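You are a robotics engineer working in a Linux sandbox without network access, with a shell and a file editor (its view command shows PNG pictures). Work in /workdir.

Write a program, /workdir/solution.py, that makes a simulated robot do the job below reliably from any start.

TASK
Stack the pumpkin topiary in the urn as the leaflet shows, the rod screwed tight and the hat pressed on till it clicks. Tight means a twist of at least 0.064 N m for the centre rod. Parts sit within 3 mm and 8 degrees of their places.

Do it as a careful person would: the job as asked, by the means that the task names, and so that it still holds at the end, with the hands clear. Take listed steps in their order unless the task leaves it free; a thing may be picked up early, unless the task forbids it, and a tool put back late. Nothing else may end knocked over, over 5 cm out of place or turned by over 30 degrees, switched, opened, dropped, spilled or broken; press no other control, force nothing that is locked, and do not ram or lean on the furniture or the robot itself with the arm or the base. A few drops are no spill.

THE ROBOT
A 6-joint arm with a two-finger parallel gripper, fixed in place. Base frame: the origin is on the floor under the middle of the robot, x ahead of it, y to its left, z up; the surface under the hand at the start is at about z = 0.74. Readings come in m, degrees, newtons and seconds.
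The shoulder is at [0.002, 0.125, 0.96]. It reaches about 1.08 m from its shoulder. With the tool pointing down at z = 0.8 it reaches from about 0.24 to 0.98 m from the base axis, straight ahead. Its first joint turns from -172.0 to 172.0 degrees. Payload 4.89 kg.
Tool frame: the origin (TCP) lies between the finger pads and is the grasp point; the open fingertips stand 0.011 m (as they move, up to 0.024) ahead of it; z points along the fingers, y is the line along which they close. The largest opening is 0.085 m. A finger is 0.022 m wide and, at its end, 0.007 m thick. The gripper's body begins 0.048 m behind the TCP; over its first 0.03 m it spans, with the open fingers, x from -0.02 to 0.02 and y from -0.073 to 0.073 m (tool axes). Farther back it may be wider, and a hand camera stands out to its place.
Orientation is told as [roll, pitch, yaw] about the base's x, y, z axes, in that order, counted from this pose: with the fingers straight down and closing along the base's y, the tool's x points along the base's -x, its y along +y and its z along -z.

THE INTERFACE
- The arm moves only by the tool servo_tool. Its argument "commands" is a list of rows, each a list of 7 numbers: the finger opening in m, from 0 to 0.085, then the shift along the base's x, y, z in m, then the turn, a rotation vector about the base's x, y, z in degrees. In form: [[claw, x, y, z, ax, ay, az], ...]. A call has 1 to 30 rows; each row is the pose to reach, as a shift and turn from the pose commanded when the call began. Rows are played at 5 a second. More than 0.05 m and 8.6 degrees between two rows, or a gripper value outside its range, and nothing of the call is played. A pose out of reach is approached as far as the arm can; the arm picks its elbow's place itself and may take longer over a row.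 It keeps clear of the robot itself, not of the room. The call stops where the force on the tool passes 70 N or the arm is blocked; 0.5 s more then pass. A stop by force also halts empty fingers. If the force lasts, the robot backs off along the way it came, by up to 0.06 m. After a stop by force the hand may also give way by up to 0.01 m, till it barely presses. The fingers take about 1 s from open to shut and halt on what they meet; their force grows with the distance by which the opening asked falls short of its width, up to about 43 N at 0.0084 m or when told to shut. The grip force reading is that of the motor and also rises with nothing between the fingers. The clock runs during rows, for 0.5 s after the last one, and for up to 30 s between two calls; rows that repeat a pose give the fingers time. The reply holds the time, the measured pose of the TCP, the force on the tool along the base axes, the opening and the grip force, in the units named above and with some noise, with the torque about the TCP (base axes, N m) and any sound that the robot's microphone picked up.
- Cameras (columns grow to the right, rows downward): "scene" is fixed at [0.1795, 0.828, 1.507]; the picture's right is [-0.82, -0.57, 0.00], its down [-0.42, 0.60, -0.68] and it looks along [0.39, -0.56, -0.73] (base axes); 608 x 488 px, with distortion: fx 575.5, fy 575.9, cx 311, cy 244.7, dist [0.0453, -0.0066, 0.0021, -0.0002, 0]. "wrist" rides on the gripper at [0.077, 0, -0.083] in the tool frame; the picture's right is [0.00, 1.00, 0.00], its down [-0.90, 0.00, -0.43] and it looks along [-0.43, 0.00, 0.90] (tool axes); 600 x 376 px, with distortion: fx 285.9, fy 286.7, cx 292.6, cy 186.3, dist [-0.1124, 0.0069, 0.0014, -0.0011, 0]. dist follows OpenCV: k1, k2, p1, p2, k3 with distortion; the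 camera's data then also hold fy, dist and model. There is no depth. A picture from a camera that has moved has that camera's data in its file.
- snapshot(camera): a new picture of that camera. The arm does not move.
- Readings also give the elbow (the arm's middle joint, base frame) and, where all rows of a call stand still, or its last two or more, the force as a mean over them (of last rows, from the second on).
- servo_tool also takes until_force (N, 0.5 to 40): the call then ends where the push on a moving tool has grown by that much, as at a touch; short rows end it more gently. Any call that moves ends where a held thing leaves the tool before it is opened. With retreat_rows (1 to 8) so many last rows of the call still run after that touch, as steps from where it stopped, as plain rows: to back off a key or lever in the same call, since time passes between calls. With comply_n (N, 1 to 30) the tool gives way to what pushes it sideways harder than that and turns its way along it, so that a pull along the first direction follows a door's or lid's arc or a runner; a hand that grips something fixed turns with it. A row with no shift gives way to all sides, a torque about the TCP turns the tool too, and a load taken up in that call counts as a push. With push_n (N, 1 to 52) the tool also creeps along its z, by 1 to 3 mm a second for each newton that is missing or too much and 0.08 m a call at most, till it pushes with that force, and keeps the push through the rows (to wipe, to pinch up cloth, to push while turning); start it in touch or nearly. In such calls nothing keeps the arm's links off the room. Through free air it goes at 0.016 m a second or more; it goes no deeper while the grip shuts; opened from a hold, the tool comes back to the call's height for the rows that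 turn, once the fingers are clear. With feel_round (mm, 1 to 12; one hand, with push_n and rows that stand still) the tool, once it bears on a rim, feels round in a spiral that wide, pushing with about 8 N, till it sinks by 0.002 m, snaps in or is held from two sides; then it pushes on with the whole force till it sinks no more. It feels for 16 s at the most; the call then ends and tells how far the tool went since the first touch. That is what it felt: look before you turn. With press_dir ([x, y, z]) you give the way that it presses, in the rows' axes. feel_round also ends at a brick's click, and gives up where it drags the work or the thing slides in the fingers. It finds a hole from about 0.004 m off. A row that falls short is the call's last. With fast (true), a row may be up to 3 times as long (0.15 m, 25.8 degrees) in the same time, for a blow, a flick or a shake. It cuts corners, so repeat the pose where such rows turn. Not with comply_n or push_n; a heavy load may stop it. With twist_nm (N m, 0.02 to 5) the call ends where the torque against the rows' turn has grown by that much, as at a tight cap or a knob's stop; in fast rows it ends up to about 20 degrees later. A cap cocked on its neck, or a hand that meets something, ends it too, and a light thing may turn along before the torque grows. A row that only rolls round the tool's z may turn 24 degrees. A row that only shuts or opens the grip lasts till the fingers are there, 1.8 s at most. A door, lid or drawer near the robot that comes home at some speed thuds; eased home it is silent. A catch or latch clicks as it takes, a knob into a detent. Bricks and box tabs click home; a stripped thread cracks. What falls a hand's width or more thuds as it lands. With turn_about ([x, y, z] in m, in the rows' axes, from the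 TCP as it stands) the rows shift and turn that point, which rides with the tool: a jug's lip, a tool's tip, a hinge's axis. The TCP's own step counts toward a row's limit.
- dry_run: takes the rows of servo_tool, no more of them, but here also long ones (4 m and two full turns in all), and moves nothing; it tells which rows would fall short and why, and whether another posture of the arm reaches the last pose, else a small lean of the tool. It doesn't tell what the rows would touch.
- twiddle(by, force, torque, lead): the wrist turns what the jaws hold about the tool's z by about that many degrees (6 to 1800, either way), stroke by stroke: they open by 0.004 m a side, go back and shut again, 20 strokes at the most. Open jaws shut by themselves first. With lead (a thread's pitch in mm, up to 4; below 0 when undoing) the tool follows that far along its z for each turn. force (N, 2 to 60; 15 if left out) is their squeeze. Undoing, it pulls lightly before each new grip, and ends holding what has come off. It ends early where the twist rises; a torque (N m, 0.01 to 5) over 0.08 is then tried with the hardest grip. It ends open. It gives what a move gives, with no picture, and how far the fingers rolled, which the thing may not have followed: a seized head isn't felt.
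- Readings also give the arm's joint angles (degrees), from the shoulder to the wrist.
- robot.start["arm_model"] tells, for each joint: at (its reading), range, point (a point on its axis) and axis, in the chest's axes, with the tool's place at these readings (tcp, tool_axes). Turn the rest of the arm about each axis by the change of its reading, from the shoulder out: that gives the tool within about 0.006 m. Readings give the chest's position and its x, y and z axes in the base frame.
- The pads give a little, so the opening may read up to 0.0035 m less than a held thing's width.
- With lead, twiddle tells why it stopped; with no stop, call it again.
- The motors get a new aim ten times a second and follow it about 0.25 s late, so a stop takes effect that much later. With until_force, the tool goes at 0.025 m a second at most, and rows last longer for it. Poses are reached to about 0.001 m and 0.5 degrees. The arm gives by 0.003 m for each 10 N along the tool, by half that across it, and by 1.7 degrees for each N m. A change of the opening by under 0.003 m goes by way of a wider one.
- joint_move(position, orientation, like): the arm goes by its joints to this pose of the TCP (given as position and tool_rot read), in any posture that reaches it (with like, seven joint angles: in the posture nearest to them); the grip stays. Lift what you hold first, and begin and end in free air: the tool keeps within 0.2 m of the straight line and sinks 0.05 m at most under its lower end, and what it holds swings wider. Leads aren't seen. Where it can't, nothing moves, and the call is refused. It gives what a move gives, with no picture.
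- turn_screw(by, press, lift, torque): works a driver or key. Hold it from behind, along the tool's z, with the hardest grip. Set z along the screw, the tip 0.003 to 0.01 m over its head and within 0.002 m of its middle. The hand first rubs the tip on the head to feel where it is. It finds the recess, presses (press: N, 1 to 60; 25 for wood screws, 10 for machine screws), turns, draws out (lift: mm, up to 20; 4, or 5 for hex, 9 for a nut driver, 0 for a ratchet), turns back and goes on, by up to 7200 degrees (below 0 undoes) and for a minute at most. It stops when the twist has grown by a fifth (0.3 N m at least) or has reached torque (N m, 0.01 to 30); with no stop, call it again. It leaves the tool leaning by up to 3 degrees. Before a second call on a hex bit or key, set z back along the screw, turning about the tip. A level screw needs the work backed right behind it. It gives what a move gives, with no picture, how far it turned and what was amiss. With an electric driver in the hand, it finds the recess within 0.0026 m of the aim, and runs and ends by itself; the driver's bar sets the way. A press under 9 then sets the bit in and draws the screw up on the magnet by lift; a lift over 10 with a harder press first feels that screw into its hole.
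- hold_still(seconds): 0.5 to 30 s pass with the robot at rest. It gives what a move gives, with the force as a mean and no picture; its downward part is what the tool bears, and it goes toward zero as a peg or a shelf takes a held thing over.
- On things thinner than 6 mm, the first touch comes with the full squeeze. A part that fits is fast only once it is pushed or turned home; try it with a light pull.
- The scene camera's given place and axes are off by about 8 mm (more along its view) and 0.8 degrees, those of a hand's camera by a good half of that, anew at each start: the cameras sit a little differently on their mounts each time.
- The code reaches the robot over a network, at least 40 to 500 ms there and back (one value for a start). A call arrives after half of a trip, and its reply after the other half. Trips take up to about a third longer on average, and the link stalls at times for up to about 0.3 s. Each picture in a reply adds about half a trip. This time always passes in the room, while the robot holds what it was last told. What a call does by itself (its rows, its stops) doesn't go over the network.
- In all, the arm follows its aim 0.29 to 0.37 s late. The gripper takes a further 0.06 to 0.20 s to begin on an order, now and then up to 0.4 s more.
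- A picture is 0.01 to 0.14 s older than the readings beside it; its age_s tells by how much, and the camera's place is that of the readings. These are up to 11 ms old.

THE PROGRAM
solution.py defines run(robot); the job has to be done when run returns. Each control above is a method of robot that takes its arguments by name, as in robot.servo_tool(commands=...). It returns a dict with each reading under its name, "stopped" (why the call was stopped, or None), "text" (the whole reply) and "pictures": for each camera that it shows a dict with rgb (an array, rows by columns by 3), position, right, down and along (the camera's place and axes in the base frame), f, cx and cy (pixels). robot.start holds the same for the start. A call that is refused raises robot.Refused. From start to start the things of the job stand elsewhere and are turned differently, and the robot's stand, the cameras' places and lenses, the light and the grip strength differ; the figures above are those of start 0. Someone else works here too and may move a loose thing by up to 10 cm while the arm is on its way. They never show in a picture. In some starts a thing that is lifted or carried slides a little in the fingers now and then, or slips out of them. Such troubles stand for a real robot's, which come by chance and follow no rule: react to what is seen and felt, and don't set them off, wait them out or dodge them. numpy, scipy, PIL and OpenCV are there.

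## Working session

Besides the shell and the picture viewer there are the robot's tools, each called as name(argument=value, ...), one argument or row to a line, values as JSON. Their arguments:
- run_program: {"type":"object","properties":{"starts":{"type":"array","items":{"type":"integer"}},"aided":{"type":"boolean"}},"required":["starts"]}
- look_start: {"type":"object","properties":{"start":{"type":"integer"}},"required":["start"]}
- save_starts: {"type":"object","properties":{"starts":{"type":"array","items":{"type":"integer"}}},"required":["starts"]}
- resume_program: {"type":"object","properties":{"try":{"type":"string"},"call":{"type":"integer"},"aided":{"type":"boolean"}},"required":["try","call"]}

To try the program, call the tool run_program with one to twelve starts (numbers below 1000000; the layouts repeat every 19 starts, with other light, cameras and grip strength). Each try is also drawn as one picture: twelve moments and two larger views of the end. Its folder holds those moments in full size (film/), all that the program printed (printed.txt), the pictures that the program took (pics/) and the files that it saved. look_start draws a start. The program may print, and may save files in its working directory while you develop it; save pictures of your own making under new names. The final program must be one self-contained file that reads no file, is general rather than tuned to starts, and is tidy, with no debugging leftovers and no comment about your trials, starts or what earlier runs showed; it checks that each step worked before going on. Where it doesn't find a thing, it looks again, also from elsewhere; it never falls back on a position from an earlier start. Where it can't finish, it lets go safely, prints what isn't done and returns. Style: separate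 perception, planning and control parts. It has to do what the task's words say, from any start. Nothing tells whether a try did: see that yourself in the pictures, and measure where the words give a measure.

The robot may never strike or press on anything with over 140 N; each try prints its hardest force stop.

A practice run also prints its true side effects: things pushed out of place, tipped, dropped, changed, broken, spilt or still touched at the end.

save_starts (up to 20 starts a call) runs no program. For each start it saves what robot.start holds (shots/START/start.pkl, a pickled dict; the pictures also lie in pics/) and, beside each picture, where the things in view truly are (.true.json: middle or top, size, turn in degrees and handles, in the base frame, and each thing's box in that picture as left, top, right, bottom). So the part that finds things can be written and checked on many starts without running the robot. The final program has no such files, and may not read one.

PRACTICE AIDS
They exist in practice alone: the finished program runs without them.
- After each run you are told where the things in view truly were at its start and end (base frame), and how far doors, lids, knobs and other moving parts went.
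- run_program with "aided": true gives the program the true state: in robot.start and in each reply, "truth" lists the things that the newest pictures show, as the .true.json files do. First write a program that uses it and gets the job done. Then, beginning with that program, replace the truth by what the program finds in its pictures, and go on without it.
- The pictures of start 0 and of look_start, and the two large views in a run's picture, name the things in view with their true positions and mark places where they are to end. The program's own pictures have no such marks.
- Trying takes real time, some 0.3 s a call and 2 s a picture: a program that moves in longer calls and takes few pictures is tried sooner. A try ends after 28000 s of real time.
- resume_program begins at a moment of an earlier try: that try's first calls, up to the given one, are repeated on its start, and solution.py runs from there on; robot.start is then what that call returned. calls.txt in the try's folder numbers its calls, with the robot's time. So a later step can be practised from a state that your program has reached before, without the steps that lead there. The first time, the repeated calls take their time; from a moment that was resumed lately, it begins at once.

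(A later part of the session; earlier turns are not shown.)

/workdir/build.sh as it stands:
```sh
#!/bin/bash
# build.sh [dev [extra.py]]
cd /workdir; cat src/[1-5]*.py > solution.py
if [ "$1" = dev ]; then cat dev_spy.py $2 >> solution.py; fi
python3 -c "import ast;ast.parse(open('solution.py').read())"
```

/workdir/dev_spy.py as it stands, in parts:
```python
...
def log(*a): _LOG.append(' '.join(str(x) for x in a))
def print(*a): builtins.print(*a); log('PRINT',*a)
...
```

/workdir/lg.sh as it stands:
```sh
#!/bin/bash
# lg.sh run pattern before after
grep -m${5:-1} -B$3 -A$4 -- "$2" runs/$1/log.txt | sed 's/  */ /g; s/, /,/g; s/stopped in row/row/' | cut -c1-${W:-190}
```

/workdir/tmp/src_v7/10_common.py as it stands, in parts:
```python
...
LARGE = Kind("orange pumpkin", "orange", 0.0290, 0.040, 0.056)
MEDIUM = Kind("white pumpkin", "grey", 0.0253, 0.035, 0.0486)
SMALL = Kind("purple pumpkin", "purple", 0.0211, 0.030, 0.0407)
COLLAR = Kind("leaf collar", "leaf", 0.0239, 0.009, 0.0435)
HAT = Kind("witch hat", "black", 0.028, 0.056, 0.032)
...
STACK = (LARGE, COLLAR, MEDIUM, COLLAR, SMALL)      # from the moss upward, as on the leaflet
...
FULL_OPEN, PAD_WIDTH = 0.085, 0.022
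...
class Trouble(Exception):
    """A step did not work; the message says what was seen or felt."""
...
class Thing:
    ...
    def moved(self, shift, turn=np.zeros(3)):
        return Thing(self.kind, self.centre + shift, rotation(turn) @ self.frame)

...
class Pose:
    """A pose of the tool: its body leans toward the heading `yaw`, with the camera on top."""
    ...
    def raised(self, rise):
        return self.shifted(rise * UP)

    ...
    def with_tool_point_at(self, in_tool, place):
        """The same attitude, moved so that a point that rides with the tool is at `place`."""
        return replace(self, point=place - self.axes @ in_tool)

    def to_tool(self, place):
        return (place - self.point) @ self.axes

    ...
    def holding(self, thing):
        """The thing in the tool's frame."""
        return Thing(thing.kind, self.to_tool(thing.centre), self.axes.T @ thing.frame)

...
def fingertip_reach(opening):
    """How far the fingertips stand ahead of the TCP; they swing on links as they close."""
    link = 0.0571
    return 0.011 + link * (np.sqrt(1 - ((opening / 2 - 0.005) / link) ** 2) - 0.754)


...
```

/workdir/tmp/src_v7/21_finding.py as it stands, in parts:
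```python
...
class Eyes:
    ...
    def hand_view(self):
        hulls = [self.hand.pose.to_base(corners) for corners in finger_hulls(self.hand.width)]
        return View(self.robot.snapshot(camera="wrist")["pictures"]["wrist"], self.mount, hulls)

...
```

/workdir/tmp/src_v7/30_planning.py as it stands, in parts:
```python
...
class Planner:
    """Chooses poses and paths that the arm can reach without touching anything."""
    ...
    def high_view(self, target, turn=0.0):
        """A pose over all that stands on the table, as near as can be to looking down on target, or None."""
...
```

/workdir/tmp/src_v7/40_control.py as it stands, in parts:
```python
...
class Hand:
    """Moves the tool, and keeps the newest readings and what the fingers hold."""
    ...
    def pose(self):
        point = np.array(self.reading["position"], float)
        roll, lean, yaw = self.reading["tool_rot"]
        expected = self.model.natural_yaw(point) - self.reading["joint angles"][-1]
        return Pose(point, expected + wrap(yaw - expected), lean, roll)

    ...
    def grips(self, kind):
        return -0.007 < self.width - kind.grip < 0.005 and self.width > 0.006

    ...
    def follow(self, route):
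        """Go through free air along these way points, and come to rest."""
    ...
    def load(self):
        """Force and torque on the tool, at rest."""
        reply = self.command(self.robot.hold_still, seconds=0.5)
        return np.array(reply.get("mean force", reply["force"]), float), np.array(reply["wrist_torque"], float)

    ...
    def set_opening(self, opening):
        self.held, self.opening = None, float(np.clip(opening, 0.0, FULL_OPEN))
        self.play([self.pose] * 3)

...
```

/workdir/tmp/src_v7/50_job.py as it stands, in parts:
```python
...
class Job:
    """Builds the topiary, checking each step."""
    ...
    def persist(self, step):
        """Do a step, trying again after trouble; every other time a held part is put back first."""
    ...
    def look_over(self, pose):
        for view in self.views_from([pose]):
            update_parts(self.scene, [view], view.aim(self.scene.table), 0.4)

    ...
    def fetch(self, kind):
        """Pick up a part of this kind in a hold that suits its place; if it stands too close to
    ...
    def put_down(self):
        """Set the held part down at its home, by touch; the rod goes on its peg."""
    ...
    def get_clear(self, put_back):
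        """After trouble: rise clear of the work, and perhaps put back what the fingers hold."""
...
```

```bash
cd /workdir; W=175 ./lg.sh 048_start200 "purple pumpkin slipped" 16 42 | grep -v " # " | sed 's/ F \[/ F[/; s/ T \[[^]]*\]//'; echo ...; W=175 ./lg.sh 048_start200 "does not go over" 4 14 | grep -v " # " | sed 's/ T \[[^]]*\]//'
```

```text
 . 218 let_go_and_rise.set_opening 459.2 [0.5648,0.278,0.9244] [0.3,30.4,52.2] F[-0.19,-0.26,-0.04] g 0.06 0.0 
 . 219 set_on_place.let_go_and_rise 460.9 [0.5644,0.2768,1.0206] [0.3,30.3,52.2] F[0.6,0.4,-0.3] g 0.06 0.0 
M shows_on_stack True
 . 224 locate.close_views 465.2 [0.4219,0.282,0.8471] [-0.3,25.5,71.3] F[-0.6,0.0,-0.8] g 0.085 0.0 dry3 
M update_parts [('purple',[0.412,0.247])] known 2
 . 228 fetch.pick 468.0 [0.4165,0.2527,0.8168] [0.1,27.0,68.7] F[-0.4,0.4,0.3] g 0.057 0.0 dry2 
M confirm purple pumpkin [0.4121 0.2471 0.7547] tilt 0.0 sup 0.64 vis 1.00 moved [-0. 0.5 0. ] err [ 0.1 0.1 -0.3] truetilt 0 yawerr -4.9
 . 230 pick.feel_along 470.9 [0.4134,0.2523,0.778] [0.1,27.0,68.7] F[-0.2,0.6,0.6] g 0.057 0.2 
 . 231 pick.feel_along 472.6 [0.4156,0.2532,0.7687] [0.1,27.0,68.7] F[0.6,0.7,-0.6] g 0.057 0.1 
 . 232 take.set_opening 474.6 [0.4156,0.2533,0.7689] [0.1,27.0,68.7] F[-0.09,-0.05,0.09] g 0.0402 41.1 
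 . 233 fetch.pick 476.1 [0.4157,0.2543,0.8281] [0.1,27.0,68.7] F[0.3,0.5,0.0] g 0.0402 40.5 foot 0.7989 
 . 234 pick.load 477.5 [0.4157,0.2543,0.8279] [0.1,27.0,68.7] F[-0.19,-0.22,0.0] g 0.0402 40.6 foot 0.7987 
 . 238 carry_to_urn 480.6 [0.5183,0.353,0.9371] [0.0,26.9,82.2] F[-1.1,-0.1,0.3] g 0.0001 31.7 foot 0.9079 dry3 row 8: the held thing left the tool 
PRINT Trying again: the purple pumpkin slipped out of the fingers.
 . 239 get_clear.set_opening 482.3 [0.5181,0.3526,0.9373] [0.0,26.9,82.1] F[-0.21,-0.21,0.07] g 0.0117 0.0 
 . 242 is_on_stack 484.6 [0.5642,0.306,1.0091] [0.1,25.6,82.2] F[0.3,0.5,-0.3] g 0.0117 0.0 dry2 
M moss [0.56070368 0.27342431 0.80968552] [ 0.1 -0. 0. ] err [-0.3 0.4 28.7] truetilt 0 yawerr 14.0
M shows_on_stack False
 . 246 locate.look_over 488.7 [0.5952,0.075,1.0713] [0.0,14.9,17.8] F[-0.7,0.0,-0.2] g 0.0848 0.1 dry2 
M update_parts [('purple',[0.454,0.309])] known 2
 . 251 locate.close_views 494.9 [0.4407,0.3386,0.8462] [-0.1,25.6,112.8] F[-0.4,0.9,0.0] g 0.0848 0.0 dry3 
M update_parts [('purple',[0.456,0.305])] known 2
 . 255 fetch.pick 497.7 [0.4531,0.3113,0.8179] [0.2,27.0,115.3] F[0.2,-0.1,-0.1] g 0.0571 0.0 dry2 
M confirm purple pumpkin [0.4547 0.3058 0.7547] tilt 0.0 sup 0.63 vis 1.00 moved [-0.8 1. 0. ] err [-1.3 0.8 -6.3] truetilt 113 yawerr 6.0
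 . 257 pick.feel_along 500.6 [0.4512,0.3117,0.7781] [0.2,27.1,115.4] F[-0.3,-0.1,1.7] g 0.0571 0.0 
 . 258 pick.feel_along 502.3 [0.4535,0.3115,0.7678] [0.2,27.1,115.3] F[-0.3,0.0,-0.9] g 0.0571 0.0 
 . 259 take.set_opening 504.4 [0.4534,0.3116,0.7679] [0.2,27.0,115.3] F[0.15,-0.02,0.06] g 0.0358 40.9 
 . 260 fetch.pick 506.0 [0.4523,0.311,0.8284] [0.2,27.1,115.3] F[0.7,-1.0,-0.4] g 0.0358 40.8 foot 0.8002 
 . 261 pick.load 507.3 [0.4524,0.3111,0.8283] [0.2,27.0,115.3] F[-0.15,-0.29,-0.19] g 0.0358 41.0 foot 0.8001 
 . 265 carry_to_urn 510.5 [0.5139,0.3898,0.9851] [-0.4,26.7,112.4] F[-0.1,0.5,-0.3] g 0.0358 40.4 foot 0.9569 dry3 
M moss [0.56043712 0.27373619 0.80968552] [-0.2 0.3 0. ] err [-0.6 0.7 28.7] truetilt 0 yawerr 14.0
M measure_held purple pumpkin [0.5134 0.3861 0.9711] tilt 1.1 sup 0.61 vis 0.74 moved [-2.8 1.6 -0.8] err [-2.6 1.1 -6.9] truetilt 111 yawerr 6.8
 . 269 line_up_over_urn 513.5 [0.5597,0.2782,0.9939] [0.6,27.4,119.3] F[0.2,0.1,-0.8] g 0.0358 41.0 foot 0.9649 dry2 
M moss [0.56049772 0.27320861 0.80968552] [-0. -0.4 0. ] err [-0.5 0.2 28.7] truetilt 0 yawerr 14.0
M measure_held purple pumpkin [0.5598 0.2748 0.9805] tilt 2.9 sup 0.59 vis 0.73 moved [0.3 0.6 0.5] err [-2.2 1.8 -6.5] truetilt 110 yawerr 12.7
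 . 273 line_up_over_urn 515.9 [0.5609,0.276,0.9943] [2.5,24.9,116.0] F[-0.1,0.1,-0.2] g 0.0358 40.8 foot 0.9658 dry2 
M moss [0.56050937 0.27299486 0.80968552] [-0. -0.6 0. ] err [-0.5 -0. 28.7] truetilt 0 yawerr 14.0
M measure_held purple pumpkin [0.5594 0.2701 0.984 ] tilt 2.0 sup 0.67 vis 0.74 moved [-0.8 -2.9 3.1] err [-3.6 -0.9 -3. ] truetilt 109 yawerr -3.9
 . 277 line_up_over_urn 518.6 [0.5614,0.2794,0.9923] [4.4,25.0,132.9] F[0.9,0.6,0.1] g 0.0358 40.5 foot 0.9671 dry2 
M moss [0.56059229 0.27317175 0.80968552] [ 0. -0.4 0. ] err [-0.4 0.2 28.7] truetilt 0 yawerr 14.0
M measure_held purple pumpkin [0.562 0.2753 0.9811] tilt 2.2 sup 0.62 vis 0.72 moved [ 0.6 2.3 -1. ] err [-3. 0.3 -3.9] truetilt 107 yawerr 22.1
 . 279 find_mouth.line_up 520.4 [0.5599,0.2775,0.9837] [4.4,25.1,132.9] F[-0.7,-0.5,-0.8] g 0.0358 40.9 foot 0.9575 
 . 280 find_mouth.line_up 521.8 [0.5597,0.2763,0.9787] [4.4,25.0,132.9] F[0.4,0.3,-0.1] g 0.0358 40.5 foot 0.9525 
 . 281 find_mouth.line_up 523.0 [0.5594,0.2783,0.9756] [4.4,25.1,132.9] F[-0.4,0.5,-0.4] g 0.0358 40.6 foot 0.9494 
 . 282 find_mouth.feel_along 524.7 [0.5596,0.2785,0.9737] [4.4,25.1,132.9] F[-1.1,-0.6,0.3] g 0.0358 40.8 foot 0.9475 row 5: TOUCH 
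 . 283 give_way.load 526.1 [0.5601,0.2773,0.9739] [4.4,25.1,132.9] F[-0.01,0.09,-0.28] g 0.0358 40.3 foot 0.9477 
 . 284 slide_on.find_mouth 527.4 [0.5599,0.2775,0.979] [4.4,25.0,132.9] F[-0.4,0.4,-0.5] g 0.0358 40.7 foot 0.9528 
 . 285 find_mouth.line_up 528.6 [0.5605,0.2765,0.9748] [4.3,25.1,132.9] F[0.8,-0.3,0.3] g 0.0358 41.2 foot 0.9486 
...
 . 341 find_mouth.line_up 606.3 [0.5643,0.2745,0.9752] [4.3,25.0,132.9] F [0.6,-0.1,-0.3] g 0.0358 41.0 foot 0.9490 
 . 342 find_mouth.feel_along 608.0 [0.5652,0.275,0.9731] [4.4,25.0,132.9] F [0.0,0.4,1.2] g 0.0358 40.5 foot 0.9469 row 5: TOUCH 
 . 343 give_way.load 609.3 [0.5652,0.275,0.9731] [4.4,25.0,132.9] F [0.0,0.16,0.29] g 0.0358 40.9 foot 0.9469 
 . 344 slide_on.find_mouth 610.5 [0.5647,0.276,0.9783] [4.4,25.1,132.9] F [0.2,-0.9,0.1] g 0.0358 40.5 foot 0.9521 
PRINT Trying again: the purple pumpkin does not go over the end of its pin.
 . 345 get_clear.feel_along 612.2 [0.5652,0.2751,0.9967] [4.3,25.0,132.9] F [0.5,0.4,1.0] g 0.0358 41.3 foot 0.9705 
 . 348 get_clear.put_down 615.9 [0.451,0.3097,0.8137] [6.7,25.9,156.5] F [0.0,-0.1,-0.4] g 0.0358 40.9 foot 0.7877 dry2 
 . 349 put_down.feel_along 620.5 [0.4527,0.31,0.7678] [6.8,25.9,156.5] F [-0.8,0.3,1.1] g 0.0299 40.6 foot 0.7418 row 19: TOUCH 
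PRINT While getting clear: the purple pumpkin slipped out of the fingers.
 . 352 is_on_stack 623.9 [0.5276,0.2872,1.007] [0.0,25.7,156.8] F [-0.5,-0.8,-0.4] g 0.0299 40.8 dry2 
M moss [0.56050738 0.27351698 0.80968552] [-0. -0.1 0. ] err [-0.5 0.5 28.7] truetilt 0 yawerr 14.0
M shows_on_stack False
 . 356 locate.look_over 630.0 [0.5969,0.0728,1.0714] [0.0,14.8,17.4] F [-0.3,0.1,0.0] g 0.0854 0.1 dry2 {'heard': 'thud,thud,thud'}
M update_parts [] known 1
 . 360 locate.look_over 633.4 [0.5051,0.253,1.0751] [0.1,15.2,13.6] F [0.4,0.7,-0.4] g 0.0854 0.0 dry2 
M update_parts [('witch ',[0.478,0.599])] known 1
```

```bash
cd /workdir
cat > exp18.py <<'E'

def _run(robot):
    job=Job(robot); job.persist(job.survey); sc,hand=job.scene,job.hand
    job.rod_above=lambda:0.04
    names={SMALL:'small',MEDIUM:'medium',LARGE:'large',HAT:'witch'}; alive=list(names); out=[]
    def offset(kind):
        t=[t for t in hand.reading.get('truth') or [] if t['name'].startswith(names[kind])]
        return hand.pose.to_tool(np.array(t[0]['centre']))*1e3 if t else None
    for n in range(16):
        if not alive: break
        kind=alive[n%len(alive)]; log('CYCLE',n)
        try: job.persist(lambda: hand.held is not None or job.fetch(kind))
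        except Trouble: out.append(names[kind]+':nofetch'); alive.remove(kind); continue
        job.eyes.hand_view(); hand.load(); a=hand.pose; first=last=offset(kind); ev=[]; t0=hand.reading['time_s']
        b=a.raised(0.12)
        try:
            for leg in range(10):
                hand.follow([b,a]); now=offset(kind)
                if now is not None and last is not None and np.linalg.norm(now-last)>1.5: ev.append('%ds%s'%(hand.reading['time_s']-t0,(now-last).round().astype(int)))
                last=now
            job.put_down()
        except Trouble as t:
            ev.append('%ds OUT z%.2f'%(hand.reading['time_s']-t0,hand.pose.point[2])); job.get_clear(False)
            job.look_over(job.planner.high_view(a.point)); t=[t for t in robot.truth if t['name'].startswith(names[kind])]
            if not t or 5<t[0]['tilt']<175: alive.remove(kind)
        out.append('%s%s %s'%(names[kind][:2],None if first is None else first[::2].round().astype(int),' '.join(ev)))
    print('; '.join(out))
E
./build.sh dev exp18.py
```

```text
(no output)
```

run_program(
  starts=[200,204],
  aided=true,
)

```text
start 200: the program ran to its end; ended at 947 s after 563 calls; force stops 0; side effects: none; picture: runs/049_start200/film.png
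truly, at the start (base frame, m): granite urn middle [0.561, 0.273, 0.781], turned -149.0 degrees; large bored pumpkin middle [0.713, 0.157, 0.76], turned -95.0 degrees; leaf collar middle [0.544, 0.411, 0.748], turned -112.0 degrees; medium bored pumpkin middle [0.559, 0.076, 0.761], turned -38.0 degrees; leaf collar middle [0.702, 0.314, 0.744], turned -88.0 degrees; small bored pumpkin middle [0.412, 0.247, 0.755], turned -31.0 degrees; centre rod middle [0.635, 0.415, 0.814], turned -90.0 degrees; witch hat middle [0.478, 0.598, 0.768], turned -3.0 degrees; pumpkin tray middle [0.58, 0.07, 0.746], turned -90.0 degrees; purple t-shirt middle [0.732, -0.155, 0.776], its own corners (two of the hem, then the upper outer ends) [[0.732, -0.075, 0.742], [0.743, -0.147, 0.742], [0.64, -0.202, 0.741], [0.815, -0.1, 0.741]], the middle of its top edge [0.719, -0.237, 0.745], 19% lying open; topiary leaflet middle [0.863, 0.238, 0.873], turned -90.0 degrees
truly, at the end (base frame, m): granite urn middle [0.561, 0.273, 0.781], turned -149.0 degrees; large bored pumpkin middle [0.693, 0.233, 0.76], turned -48.0 degrees; medium bored pumpkin middle [0.558, 0.069, 0.761], turned -51.0 degrees; leaf collar middle [0.702, 0.314, 0.744], turned -88.0 degrees; centre rod middle [0.635, 0.415, 0.814], turned -90.0 degrees; witch hat middle [0.477, 0.597, 0.768], turned 0.0 degrees; trimming tray middle [0.58, 0.45, 0.752], turned -90.0 degrees; orange t-shirt middle [0.728, 0.675, 0.776], its own corners (two of the hem, then the upper outer ends) [[0.727, 0.596, 0.742], [0.717, 0.668, 0.742], [0.82, 0.722, 0.741], [0.645, 0.62, 0.741]], the middle of its top edge [0.741, 0.758, 0.745], 20% lying open
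Trying again: the orange pumpkin is no longer where it was.
sm[ 0 15] ; me[-1 11] ; la[ 0 10] 18s[ 0  1 -3] 21s[-1  0 -7] 27s[-2  0 -9]; wi[3 5] 2s[-2 -1  2]; sm[ 0 16] ; me[-1 10] ; la[ 0 11] ; wi[4 6] 2s[-1  0 -1]; sm[-1 15] 2s[-1  1 -1] 13s[ 0  0 -3] 16s[ 1  0 -2]; me[ 0 11] 16s[ 0  0 -3] 18s[ 0 -1 -5]; la[ 0 10] 8s[-1  0 -5]; wi[3 4] ; sm[ 0 15] 26s[ 2  0 -3]; me[ 0 11] 8s[ 1  0 -4]; la[ 0 10] ; wi[3 6] 10s[0 0 2]

start 204: the program ran to its end; ended at 744 s after 449 calls; force stops 0; side effects: none; picture: runs/049_start204/film.png
truly, at the start (base frame, m): granite urn middle [0.349, -0.701, 0.781], turned -166.0 degrees; large bored pumpkin middle [0.18, -0.71, 0.764], turned 153.0 degrees; leaf collar middle [0.629, -0.541, 0.744], turned 111.0 degrees; medium bored pumpkin middle [0.122, -0.61, 0.761], turned -136.0 degrees; leaf collar middle [0.519, -0.487, 0.744], turned -160.0 degrees; small bored pumpkin middle [0.327, -0.509, 0.755], turned 54.0 degrees; centre rod middle [0.515, -0.735, 0.814], turned -180.0 degrees; witch hat middle [0.601, -0.629, 0.772], turned 21.0 degrees
truly, at the end (base frame, m): granite urn middle [0.349, -0.701, 0.781], turned -166.0 degrees; large bored pumpkin middle [0.181, -0.711, 0.764], turned 162.0 degrees; leaf collar middle [0.629, -0.541, 0.744], turned 111.0 degrees; medium bored pumpkin middle [0.122, -0.616, 0.761], turned -123.0 degrees; leaf collar middle [0.519, -0.487, 0.744], turned -160.0 degrees; small bored pumpkin middle [0.353, -0.465, 0.755], turned 156.0 degrees; centre rod middle [0.515, -0.735, 0.814], turned 180.0 degrees; witch hat middle [0.604, -0.628, 0.772], turned -156.0 degrees; pumpkin tray middle [0.17, -0.68, 0.746], turned -180.0 degrees; trimming tray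 middle [0.55, -0.68, 0.752], turned 180.0 degrees
sm[-2 16] 19s[ 0  0 -2] 27s[ 0 -1 -3]; me[-5 18] ; la[ 0 10] ; wi[3 5] ; sm[ 1 16] ; me[-5 16] 16s[-3  0 -2]; la[0 9] 10s[-2  0  0]; wi[2 6] 4s OUT z0.95; la[-210  260] 1s OUT z1.10; sm[ 59 345] 1s OUT z1.12; me[ 31 331] 1s OUT z1.16; la[-96 290] 2s[-2  1 -1] 5s[0 0 4] 8s[ 2 -1 -3] 10s[-2 -2  0] 13s[3 1 0] 16s[-4  2  1] 19s[ 4  1 -1] 22s[-1 -5 -1] 24s[-1  2  6] 27s[ 3  1 -6]; sm[-1 16] 6s OUT z0.83; me[-4 18] 8s[-1  0 -4]; la[ 0 10] 5s[-1  0 -3]; sm[ 0 15] 5s[-2  1 -2]
```

```bash
cd /workdir && W=200 ./lg.sh 049_start204 "CYCLE 7" 0 40 | grep -v " # \|^M" | sed -n '9,14p' | sed 's/ T \[[^]]*\]//'; cat > exp19.py <<'E'

VAR={}
def grip_poses(part,yaw,lean,_old=grip_poses):
    kind,pose=part.kind,Pose(part.centre,yaw,lean)
    if kind is not SMALL or not VAR: return _old(part,yaw,lean)
    sine,cosine=np.sin(np.radians(max(lean,0.1))),np.cos(np.radians(lean))
    corner=np.array([-PAD_WIDTH/2,0,fingertip_reach(kind.grip)]); level,up=np.array([cosine,0,sine]),np.array([sine,0,-cosine])
    below=VAR['depth']; back=-below*sine/cosine; front=min(below*cosine/sine,PAD_WIDTH/cosine+back)
    return [pose.with_tool_point_at(corner+below*up+(back+front)/2*level,part.centre)]
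def _take(self,part):
    self.set_opening(0.0 if not VAR.get('soft') else part.kind.grip-0.004)
    if not self.grips(part.kind): raise Trouble('empty')
    held=self.pose.holding(part); self.held=held.moved(np.array([0.0,-held.centre[1],0.0]))
Hand.take=_take
VARIANTS=[('s27/12',SMALL,27,.012,0),('c27',COLLAR,27,0,0),('s27/14',SMALL,27,.014,0),('c0',COLLAR,0,0,0),('s0/14',SMALL,0,.014,0),('c27soft',COLLAR,27,0,1),('s27/14soft',SMALL,27,.014,1),('c0soft',COLLAR,0,0,1)]
def _run(robot):
    job=Job(robot); job.persist(job.survey); sc,hand=job.scene,job.hand
    job.rod_above=lambda:0.01
    names={SMALL:'small',COLLAR:'leaf '}; dead=set(); res={v[0]:[0,[],0] for v in VARIANTS}; n0=int(abs(hand.pose.point[0])*1e6)
    def offset(kind):
        t=[hand.pose.to_tool(np.array(t['centre']))*1e3 for t in hand.reading.get('truth') or [] if t['name'].startswith(names[kind])]
        return min(t,key=np.linalg.norm) if t else None
    for n in range(56):
        name,kind,lean,depth,soft=VARIANTS[(n+n0)%len(VARIANTS)]
        if kind in dead: continue
        VAR.update(depth=depth,soft=soft); Planner.LEANS=(float(lean),); log('CYCLE',n,name)
        try: job.persist(lambda: hand.held is not None or job.fetch(kind))
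        except Trouble: dead.add(kind); continue
        job.eyes.hand_view(); hand.load(); a=hand.pose.raised(-0.03); last=offset(kind); t0=hand.reading['time_s']; r=res[name]
        b=a.raised(0.05); log('HOLD',name,last,hand.reading['finger_force'])
        try:
            for leg in range(12):
                hand.follow([b,a]*3); now=offset(kind)
                if now is not None and last is not None and np.linalg.norm(now-last)>1.5:
                    r[1].append((now-last).round().astype(int)); log('EV',name,r[1][-1]); break
                last=now
            r[0]+=hand.reading['time_s']-t0; t0=None
            job.put_down()
        except Trouble as t:
            log('TROUBLE',name,t)
            if t0 is not None: r[0]+=hand.reading['time_s']-t0; r[2]+='slipped' in str(t)
            if hand.held is not None: hand.set_opening(.07)
            job.get_clear(False); job.look_over(job.planner.high_view(a.point))
        if kind is SMALL:
            job.eyes.hand_view(); t=[t for t in robot.truth if t['name'].startswith('small')]
            if not t or 5<t[0]['tilt']<175: dead.add(kind)
    print('; '.join('%s %ds OUT%d z%s'%(k,r[0],r[2],[int(e[2]) for e in r[1]]) for k,r in res.items()))
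E
./build.sh dev exp19.py
```

```text
 . 279 end 464.5 [0.6074,-0.6292,0.836] [-0.1,28.0,11.2] F [-0.08,0.17,-0.04] g 0.0308 37.1 foot 0.8041 
 . 280 end 467.1 [0.6055,-0.6282,0.8367] [0.0,27.9,11.2] F [0.5,-0.2,0.4] g 0.0308 38.1 foot 0.8048 
 . 281 end 469.0 [0.6079,-0.6275,0.9461] [-0.7,28.0,11.1] F [0.1,-0.6,0.0] g 0.0308 37.9 foot 0.9142 {'out of reach,approached as far as the arm can': 'row 4 (row 4: joint 3 at its e
 . 284 end 474.6 [0.5798,-0.5791,1.0709] [0.3,15.0,-90.5] F [0.2,0.9,0.2] g 0.0308 37.8 foot 1.0387 dry2 
CYCLE 8
 . 287 end 477.6 [0.5798,-0.579,1.0707] [0.2,15.0,-90.4] F [0.09,0.05,-0.2] g 0.0308 37.6 foot 1.0385 
```

run_program(
  starts=[200,204,206,61],
  aided=true,
)

```text
start 200: the program ran to its end; ended at 3064 s after 1727 calls; force stops 0; side effects: none; picture: runs/050_start200/film.png
truly, at the start (base frame, m): granite urn middle [0.561, 0.273, 0.781], turned -149.0 degrees; large bored pumpkin middle [0.713, 0.157, 0.76], turned -95.0 degrees; leaf collar middle [0.544, 0.411, 0.748], turned -112.0 degrees; medium bored pumpkin middle [0.559, 0.076, 0.761], turned -38.0 degrees; leaf collar middle [0.702, 0.314, 0.744], turned -88.0 degrees; small bored pumpkin middle [0.412, 0.247, 0.755], turned -31.0 degrees; centre rod middle [0.635, 0.415, 0.814], turned -90.0 degrees; witch hat middle [0.478, 0.598, 0.768], turned -3.0 degrees; pumpkin tray middle [0.58, 0.07, 0.746], turned -90.0 degrees; purple t-shirt middle [0.732, -0.155, 0.776], its own corners (two of the hem, then the upper outer ends) [[0.732, -0.075, 0.742], [0.743, -0.147, 0.742], [0.64, -0.202, 0.741], [0.815, -0.1, 0.741]], the middle of its top edge [0.719, -0.237, 0.745], 19% lying open; topiary leaflet middle [0.863, 0.238, 0.873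], turned -90.0 degrees
truly, at the end (base frame, m): granite urn middle [0.561, 0.273, 0.781], turned -149.0 degrees; large bored pumpkin middle [0.713, 0.157, 0.76], turned -95.0 degrees; leaf collar middle [0.542, 0.419, 0.748], turned -157.0 degrees; leaf collar middle [0.688, 0.322, 0.744], turned -42.0 degrees; small bored pumpkin middle [0.422, 0.345, 0.755], turned 13.0 degrees; centre rod middle [0.636, 0.416, 0.814], turned -90.0 degrees; witch hat middle [0.478, 0.598, 0.768], turned -3.0 degrees; trimming tray middle [0.581, 0.451, 0.752], turned -90.0 degrees; topiary leaflet middle [0.863, 0.238, 0.873], turned -90.0 degrees; pumpkin tray middle [0.58, 0.07, 0.746], turned -90.0 degrees; orange t-shirt middle [0.728, 0.675, 0.776], its own corners (two of the hem, then the upper outer ends) [[0.727, 0.596, 0.742], [0.717, 0.668, 0.742], [0.82, 0.722, 0.741], [0.645, 0.62, 0.741]], the middle of its top edge [0.741, 0.758, 0.745], 20% lying open
Trying again: the purple pumpkin is no longer where it was.
s27/12 197s OUT0 z[-1, -2, -2, -1]; c27 242s OUT0 z[3, 3]; s27/14 253s OUT0 z[-7, -1]; c0 78s OUT1 z[-4, -2, -6, -3, -7, -2]; s0/14 92s OUT0 z[-2, -5, -3, -8, -3, -4, -3]; c27soft 207s OUT0 z[3, 4, 5, 2]; s27/14soft 179s OUT0 z[-2, -3, -5, -5]; c0soft 169s OUT0 z[-6, -4, -2, -3, -4]

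start 204: the program ran to its end; ended at 3047 s after 1718 calls; force stops 0; side effects: none; picture: runs/050_start204/film.png
truly, at the start (base frame, m): granite urn middle [0.349, -0.701, 0.781], turned -166.0 degrees; large bored pumpkin middle [0.18, -0.71, 0.764], turned 153.0 degrees; leaf collar middle [0.629, -0.541, 0.744], turned 111.0 degrees; medium bored pumpkin middle [0.122, -0.61, 0.761], turned -136.0 degrees; leaf collar middle [0.519, -0.487, 0.744], turned -160.0 degrees; small bored pumpkin middle [0.327, -0.509, 0.755], turned 54.0 degrees; centre rod middle [0.515, -0.735, 0.814], turned -180.0 degrees; witch hat middle [0.601, -0.629, 0.772], turned 21.0 degrees
truly, at the end (base frame, m): granite urn middle [0.349, -0.701, 0.781], turned -166.0 degrees; large bored pumpkin middle [0.18, -0.71, 0.764], turned 153.0 degrees; leaf collar middle [0.626, -0.542, 0.744], turned 111.0 degrees; medium bored pumpkin middle [0.122, -0.61, 0.761], turned -136.0 degrees; leaf collar middle [0.54, -0.493, 0.744], turned -157.0 degrees; small bored pumpkin middle [0.338, -0.533, 0.755], turned 61.0 degrees; centre rod middle [0.515, -0.735, 0.814], turned -180.0 degrees; witch hat middle [0.601, -0.629, 0.772], turned 21.0 degrees; trimming tray middle [0.55, -0.68, 0.752], turned -180.0 degrees; orange t-shirt middle [0.775, -0.828, 0.776], its own corners (two of the hem, then the upper outer ends) [[0.695, -0.828, 0.742], [0.768, -0.817, 0.742], [0.822, -0.92, 0.741], [0.72, -0.745, 0.741]], the middle of its top edge [0.857, -0.841, 0.745], 20% lying open; pumpkin tray middle [0.17, -0.68, 0.746], turned 180.0 degrees
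Trying again: the leaf collar slipped out of the fingers.
s27/12 139s OUT0 z[-3, -1, -4, -3, -2, -3]; c27 171s OUT0 z[3, 3, 5, 3, 2]; s27/14 167s OUT0 z[-3, -2, -2, -4, -11, -3]; c0 191s OUT0 z[-10, -3, -4, -3, -5, -6]; s0/14 213s OUT0 z[-4, -5, -3, -3, -3]; c27soft 191s OUT0 z[3, 3, 3, 4, 1, 4]; s27/14soft 188s OUT0 z[-4, -4, -5, -5, -6, -2]; c0soft 135s OUT0 z[-6, -4, -2, -4, -4, -10]

start 206: the program ran to its end; ended at 3827 s after 1803 calls; force stops 0; side effects: none; picture: runs/050_start206/film.png
truly, at the start (base frame, m): granite urn middle [0.315, -0.605, 0.781], turned 101.0 degrees; large bored pumpkin middle [0.352, -0.766, 0.76], turned -117.0 degrees; leaf collar middle [0.489, -0.831, 0.744], turned -54.0 degrees; medium bored pumpkin middle [0.058, -0.516, 0.757], turned -179.0 degrees; leaf collar middle [0.504, -0.549, 0.744], turned -39.0 degrees; small bored pumpkin middle [0.251, -0.789, 0.755], turned -103.0 degrees; centre rod middle [0.465, -0.735, 0.814], turned -180.0 degrees; witch hat middle [0.629, -0.67, 0.768], turned -86.0 degrees
truly, at the end (base frame, m): granite urn middle [0.315, -0.605, 0.781], turned 101.0 degrees; large bored pumpkin middle [0.352, -0.766, 0.76], turned -117.0 degrees; leaf collar middle [0.542, -0.838, 0.762], turned -79.0 degrees; medium bored pumpkin middle [0.058, -0.516, 0.757], turned -179.0 degrees; leaf collar middle [0.511, -0.529, 0.744], turned 135.0 degrees; small bored pumpkin middle [0.142, -0.847, 0.755], turned -45.0 degrees; centre rod middle [0.465, -0.735, 0.814], turned 180.0 degrees; witch hat middle [0.629, -0.67, 0.768], turned -86.0 degrees; trimming tray middle [0.5, -0.68, 0.752], turned 180.0 degrees; orange t-shirt middle [0.725, -0.828, 0.776],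 its own corners (two of the hem, then the upper outer ends) [[0.645, -0.828, 0.742], [0.718, -0.817, 0.742], [0.772, -0.92, 0.741], [0.67, -0.745, 0.741]], the middle of its top edge [0.807, -0.841, 0.745], 20% lying open; pumpkin tray middle [0.114, -0.69, 0.746], turned 175.0 degrees
Trying again: the leaf collar slipped out of the fingers.
Trying again: the fingers cannot get at the leaf collar.
Trying again: the fingers cannot get at the leaf collar.
s27/12 268s OUT0 z[-2, -3]; c27 84s OUT0 z[3, 3, 4, 3, 2, 5, 2]; s27/14 200s OUT1 z[-5, -4, -5, -3]; c0 241s OUT0 z[-7, -6, -3, -5, -4]; s0/14 193s OUT1 z[-4, -4]; c27soft 148s OUT0 z[4, 2, 4, 3, 4, 3]; s27/14soft 237s OUT1 z[-1, -3]; c0soft 249s OUT0 z[-2, -2, -3, -8]

start 61: the program ran to its end; ended at 2832 s after 1733 calls; force stops 0; side effects: none; picture: runs/050_start61/film.png
truly, at the start (base frame, m): granite urn middle [0.807, 0.121, 0.781], turned -171.0 degrees; large bored pumpkin middle [1.05, 0.027, 0.76], turned 169.0 degrees; leaf collar middle [0.642, 0.01, 0.744], turned 40.0 degrees; medium bored pumpkin middle [0.979, -0.034, 0.761], turned -6.0 degrees; leaf collar middle [0.7, -0.045, 0.744], turned 20.0 degrees; small bored pumpkin middle [0.808, -0.135, 0.755], turned -67.0 degrees; centre rod middle [0.721, 0.247, 0.814], turned -45.0 degrees; witch hat middle [0.602, 0.249, 0.772], turned 57.0 degrees; orange t-shirt middle [0.604, 0.497, 0.776], its own corners (two of the hem, then the upper outer ends) [[0.659, 0.44, 0.742], [0.601, 0.484, 0.742], [0.635, 0.596, 0.741], [0.583, 0.4, 0.741]], the middle of its top edge [0.554, 0.564, 0.745], 20% lying open
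truly, at the end (base frame, m): granite urn middle [0.807, 0.121, 0.781], turned -171.0 degrees; large bored pumpkin middle [1.05, 0.027, 0.76], turned 169.0 degrees; leaf collar middle [0.632, 0.002, 0.744], turned 43.0 degrees; medium bored pumpkin middle [0.979, -0.034, 0.761], turned -6.0 degrees; leaf collar middle [0.695, -0.066, 0.744], turned 122.0 degrees; small bored pumpkin middle [0.803, -0.153, 0.755], turned -176.0 degrees; centre rod middle [0.721, 0.247, 0.814], turned -45.0 degrees; witch hat middle [0.602, 0.249, 0.772], turned 57.0 degrees; trimming tray middle [0.658, 0.233, 0.752], turned -45.0 degrees; pumpkin tray middle [0.926, -0.035, 0.746], turned -45.0 degrees
s27/12 105s OUT0 z[-1, -3, -5, -6, -5, -5, -2]; c27 160s OUT2 z[4, 3, 6, 5, 4]; s27/14 202s OUT0 z[-2, -4, -4, -5]; c0 179s OUT0 z[-3, -6, -3, -6]; s0/14 205s OUT0 z[-6, -3, -2, -2]; c27soft 119s OUT0 z[3, 3, 4, 3, 5]; s27/14soft 202s OUT0 z[-3, -1, -3]; c0soft 276s OUT0 z[-2]
```

```bash
cd /workdir
python3 - <<'E'
import glob,re,numpy as np,collections
W=collections.defaultdict(list)
for f in sorted(sum([glob.glob(f'/workdir/runs/{r}_start*/log.txt') for r in ('025','031','038','044','045','050')],[])):
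    kind=None
    for l in open(f):
        if l.startswith('M confirm'): kind=l.split()[2]
        elif ' foot ' in l and 'left the tool' not in l:
            g=float(re.search(r' g ([\d.]+)',l).group(1))
            if g>0.006: W[kind].append(g)
for k,v in W.items(): print(k,len(v),(np.percentile(v,[0,0.1,1,50,99,100])*1e3).round(1))
E
```

```text
centre 805 [11.5 11.5 11.5 11.9 12.2 12.2]
orange 653 [55.3 55.3 55.4 55.8 57.2 57.2]
leaf 2599 [22.7 42.8 42.9 43.2 43.8 43.9]
white 601 [47.7 47.7 47.7 48.1 49.2 49.2]
purple 1998 [12.8 39.7 39.8 40.6 41.4 41.7]
witch 510 [30.6 30.6 30.6 31.2 31.5 31.5]
```

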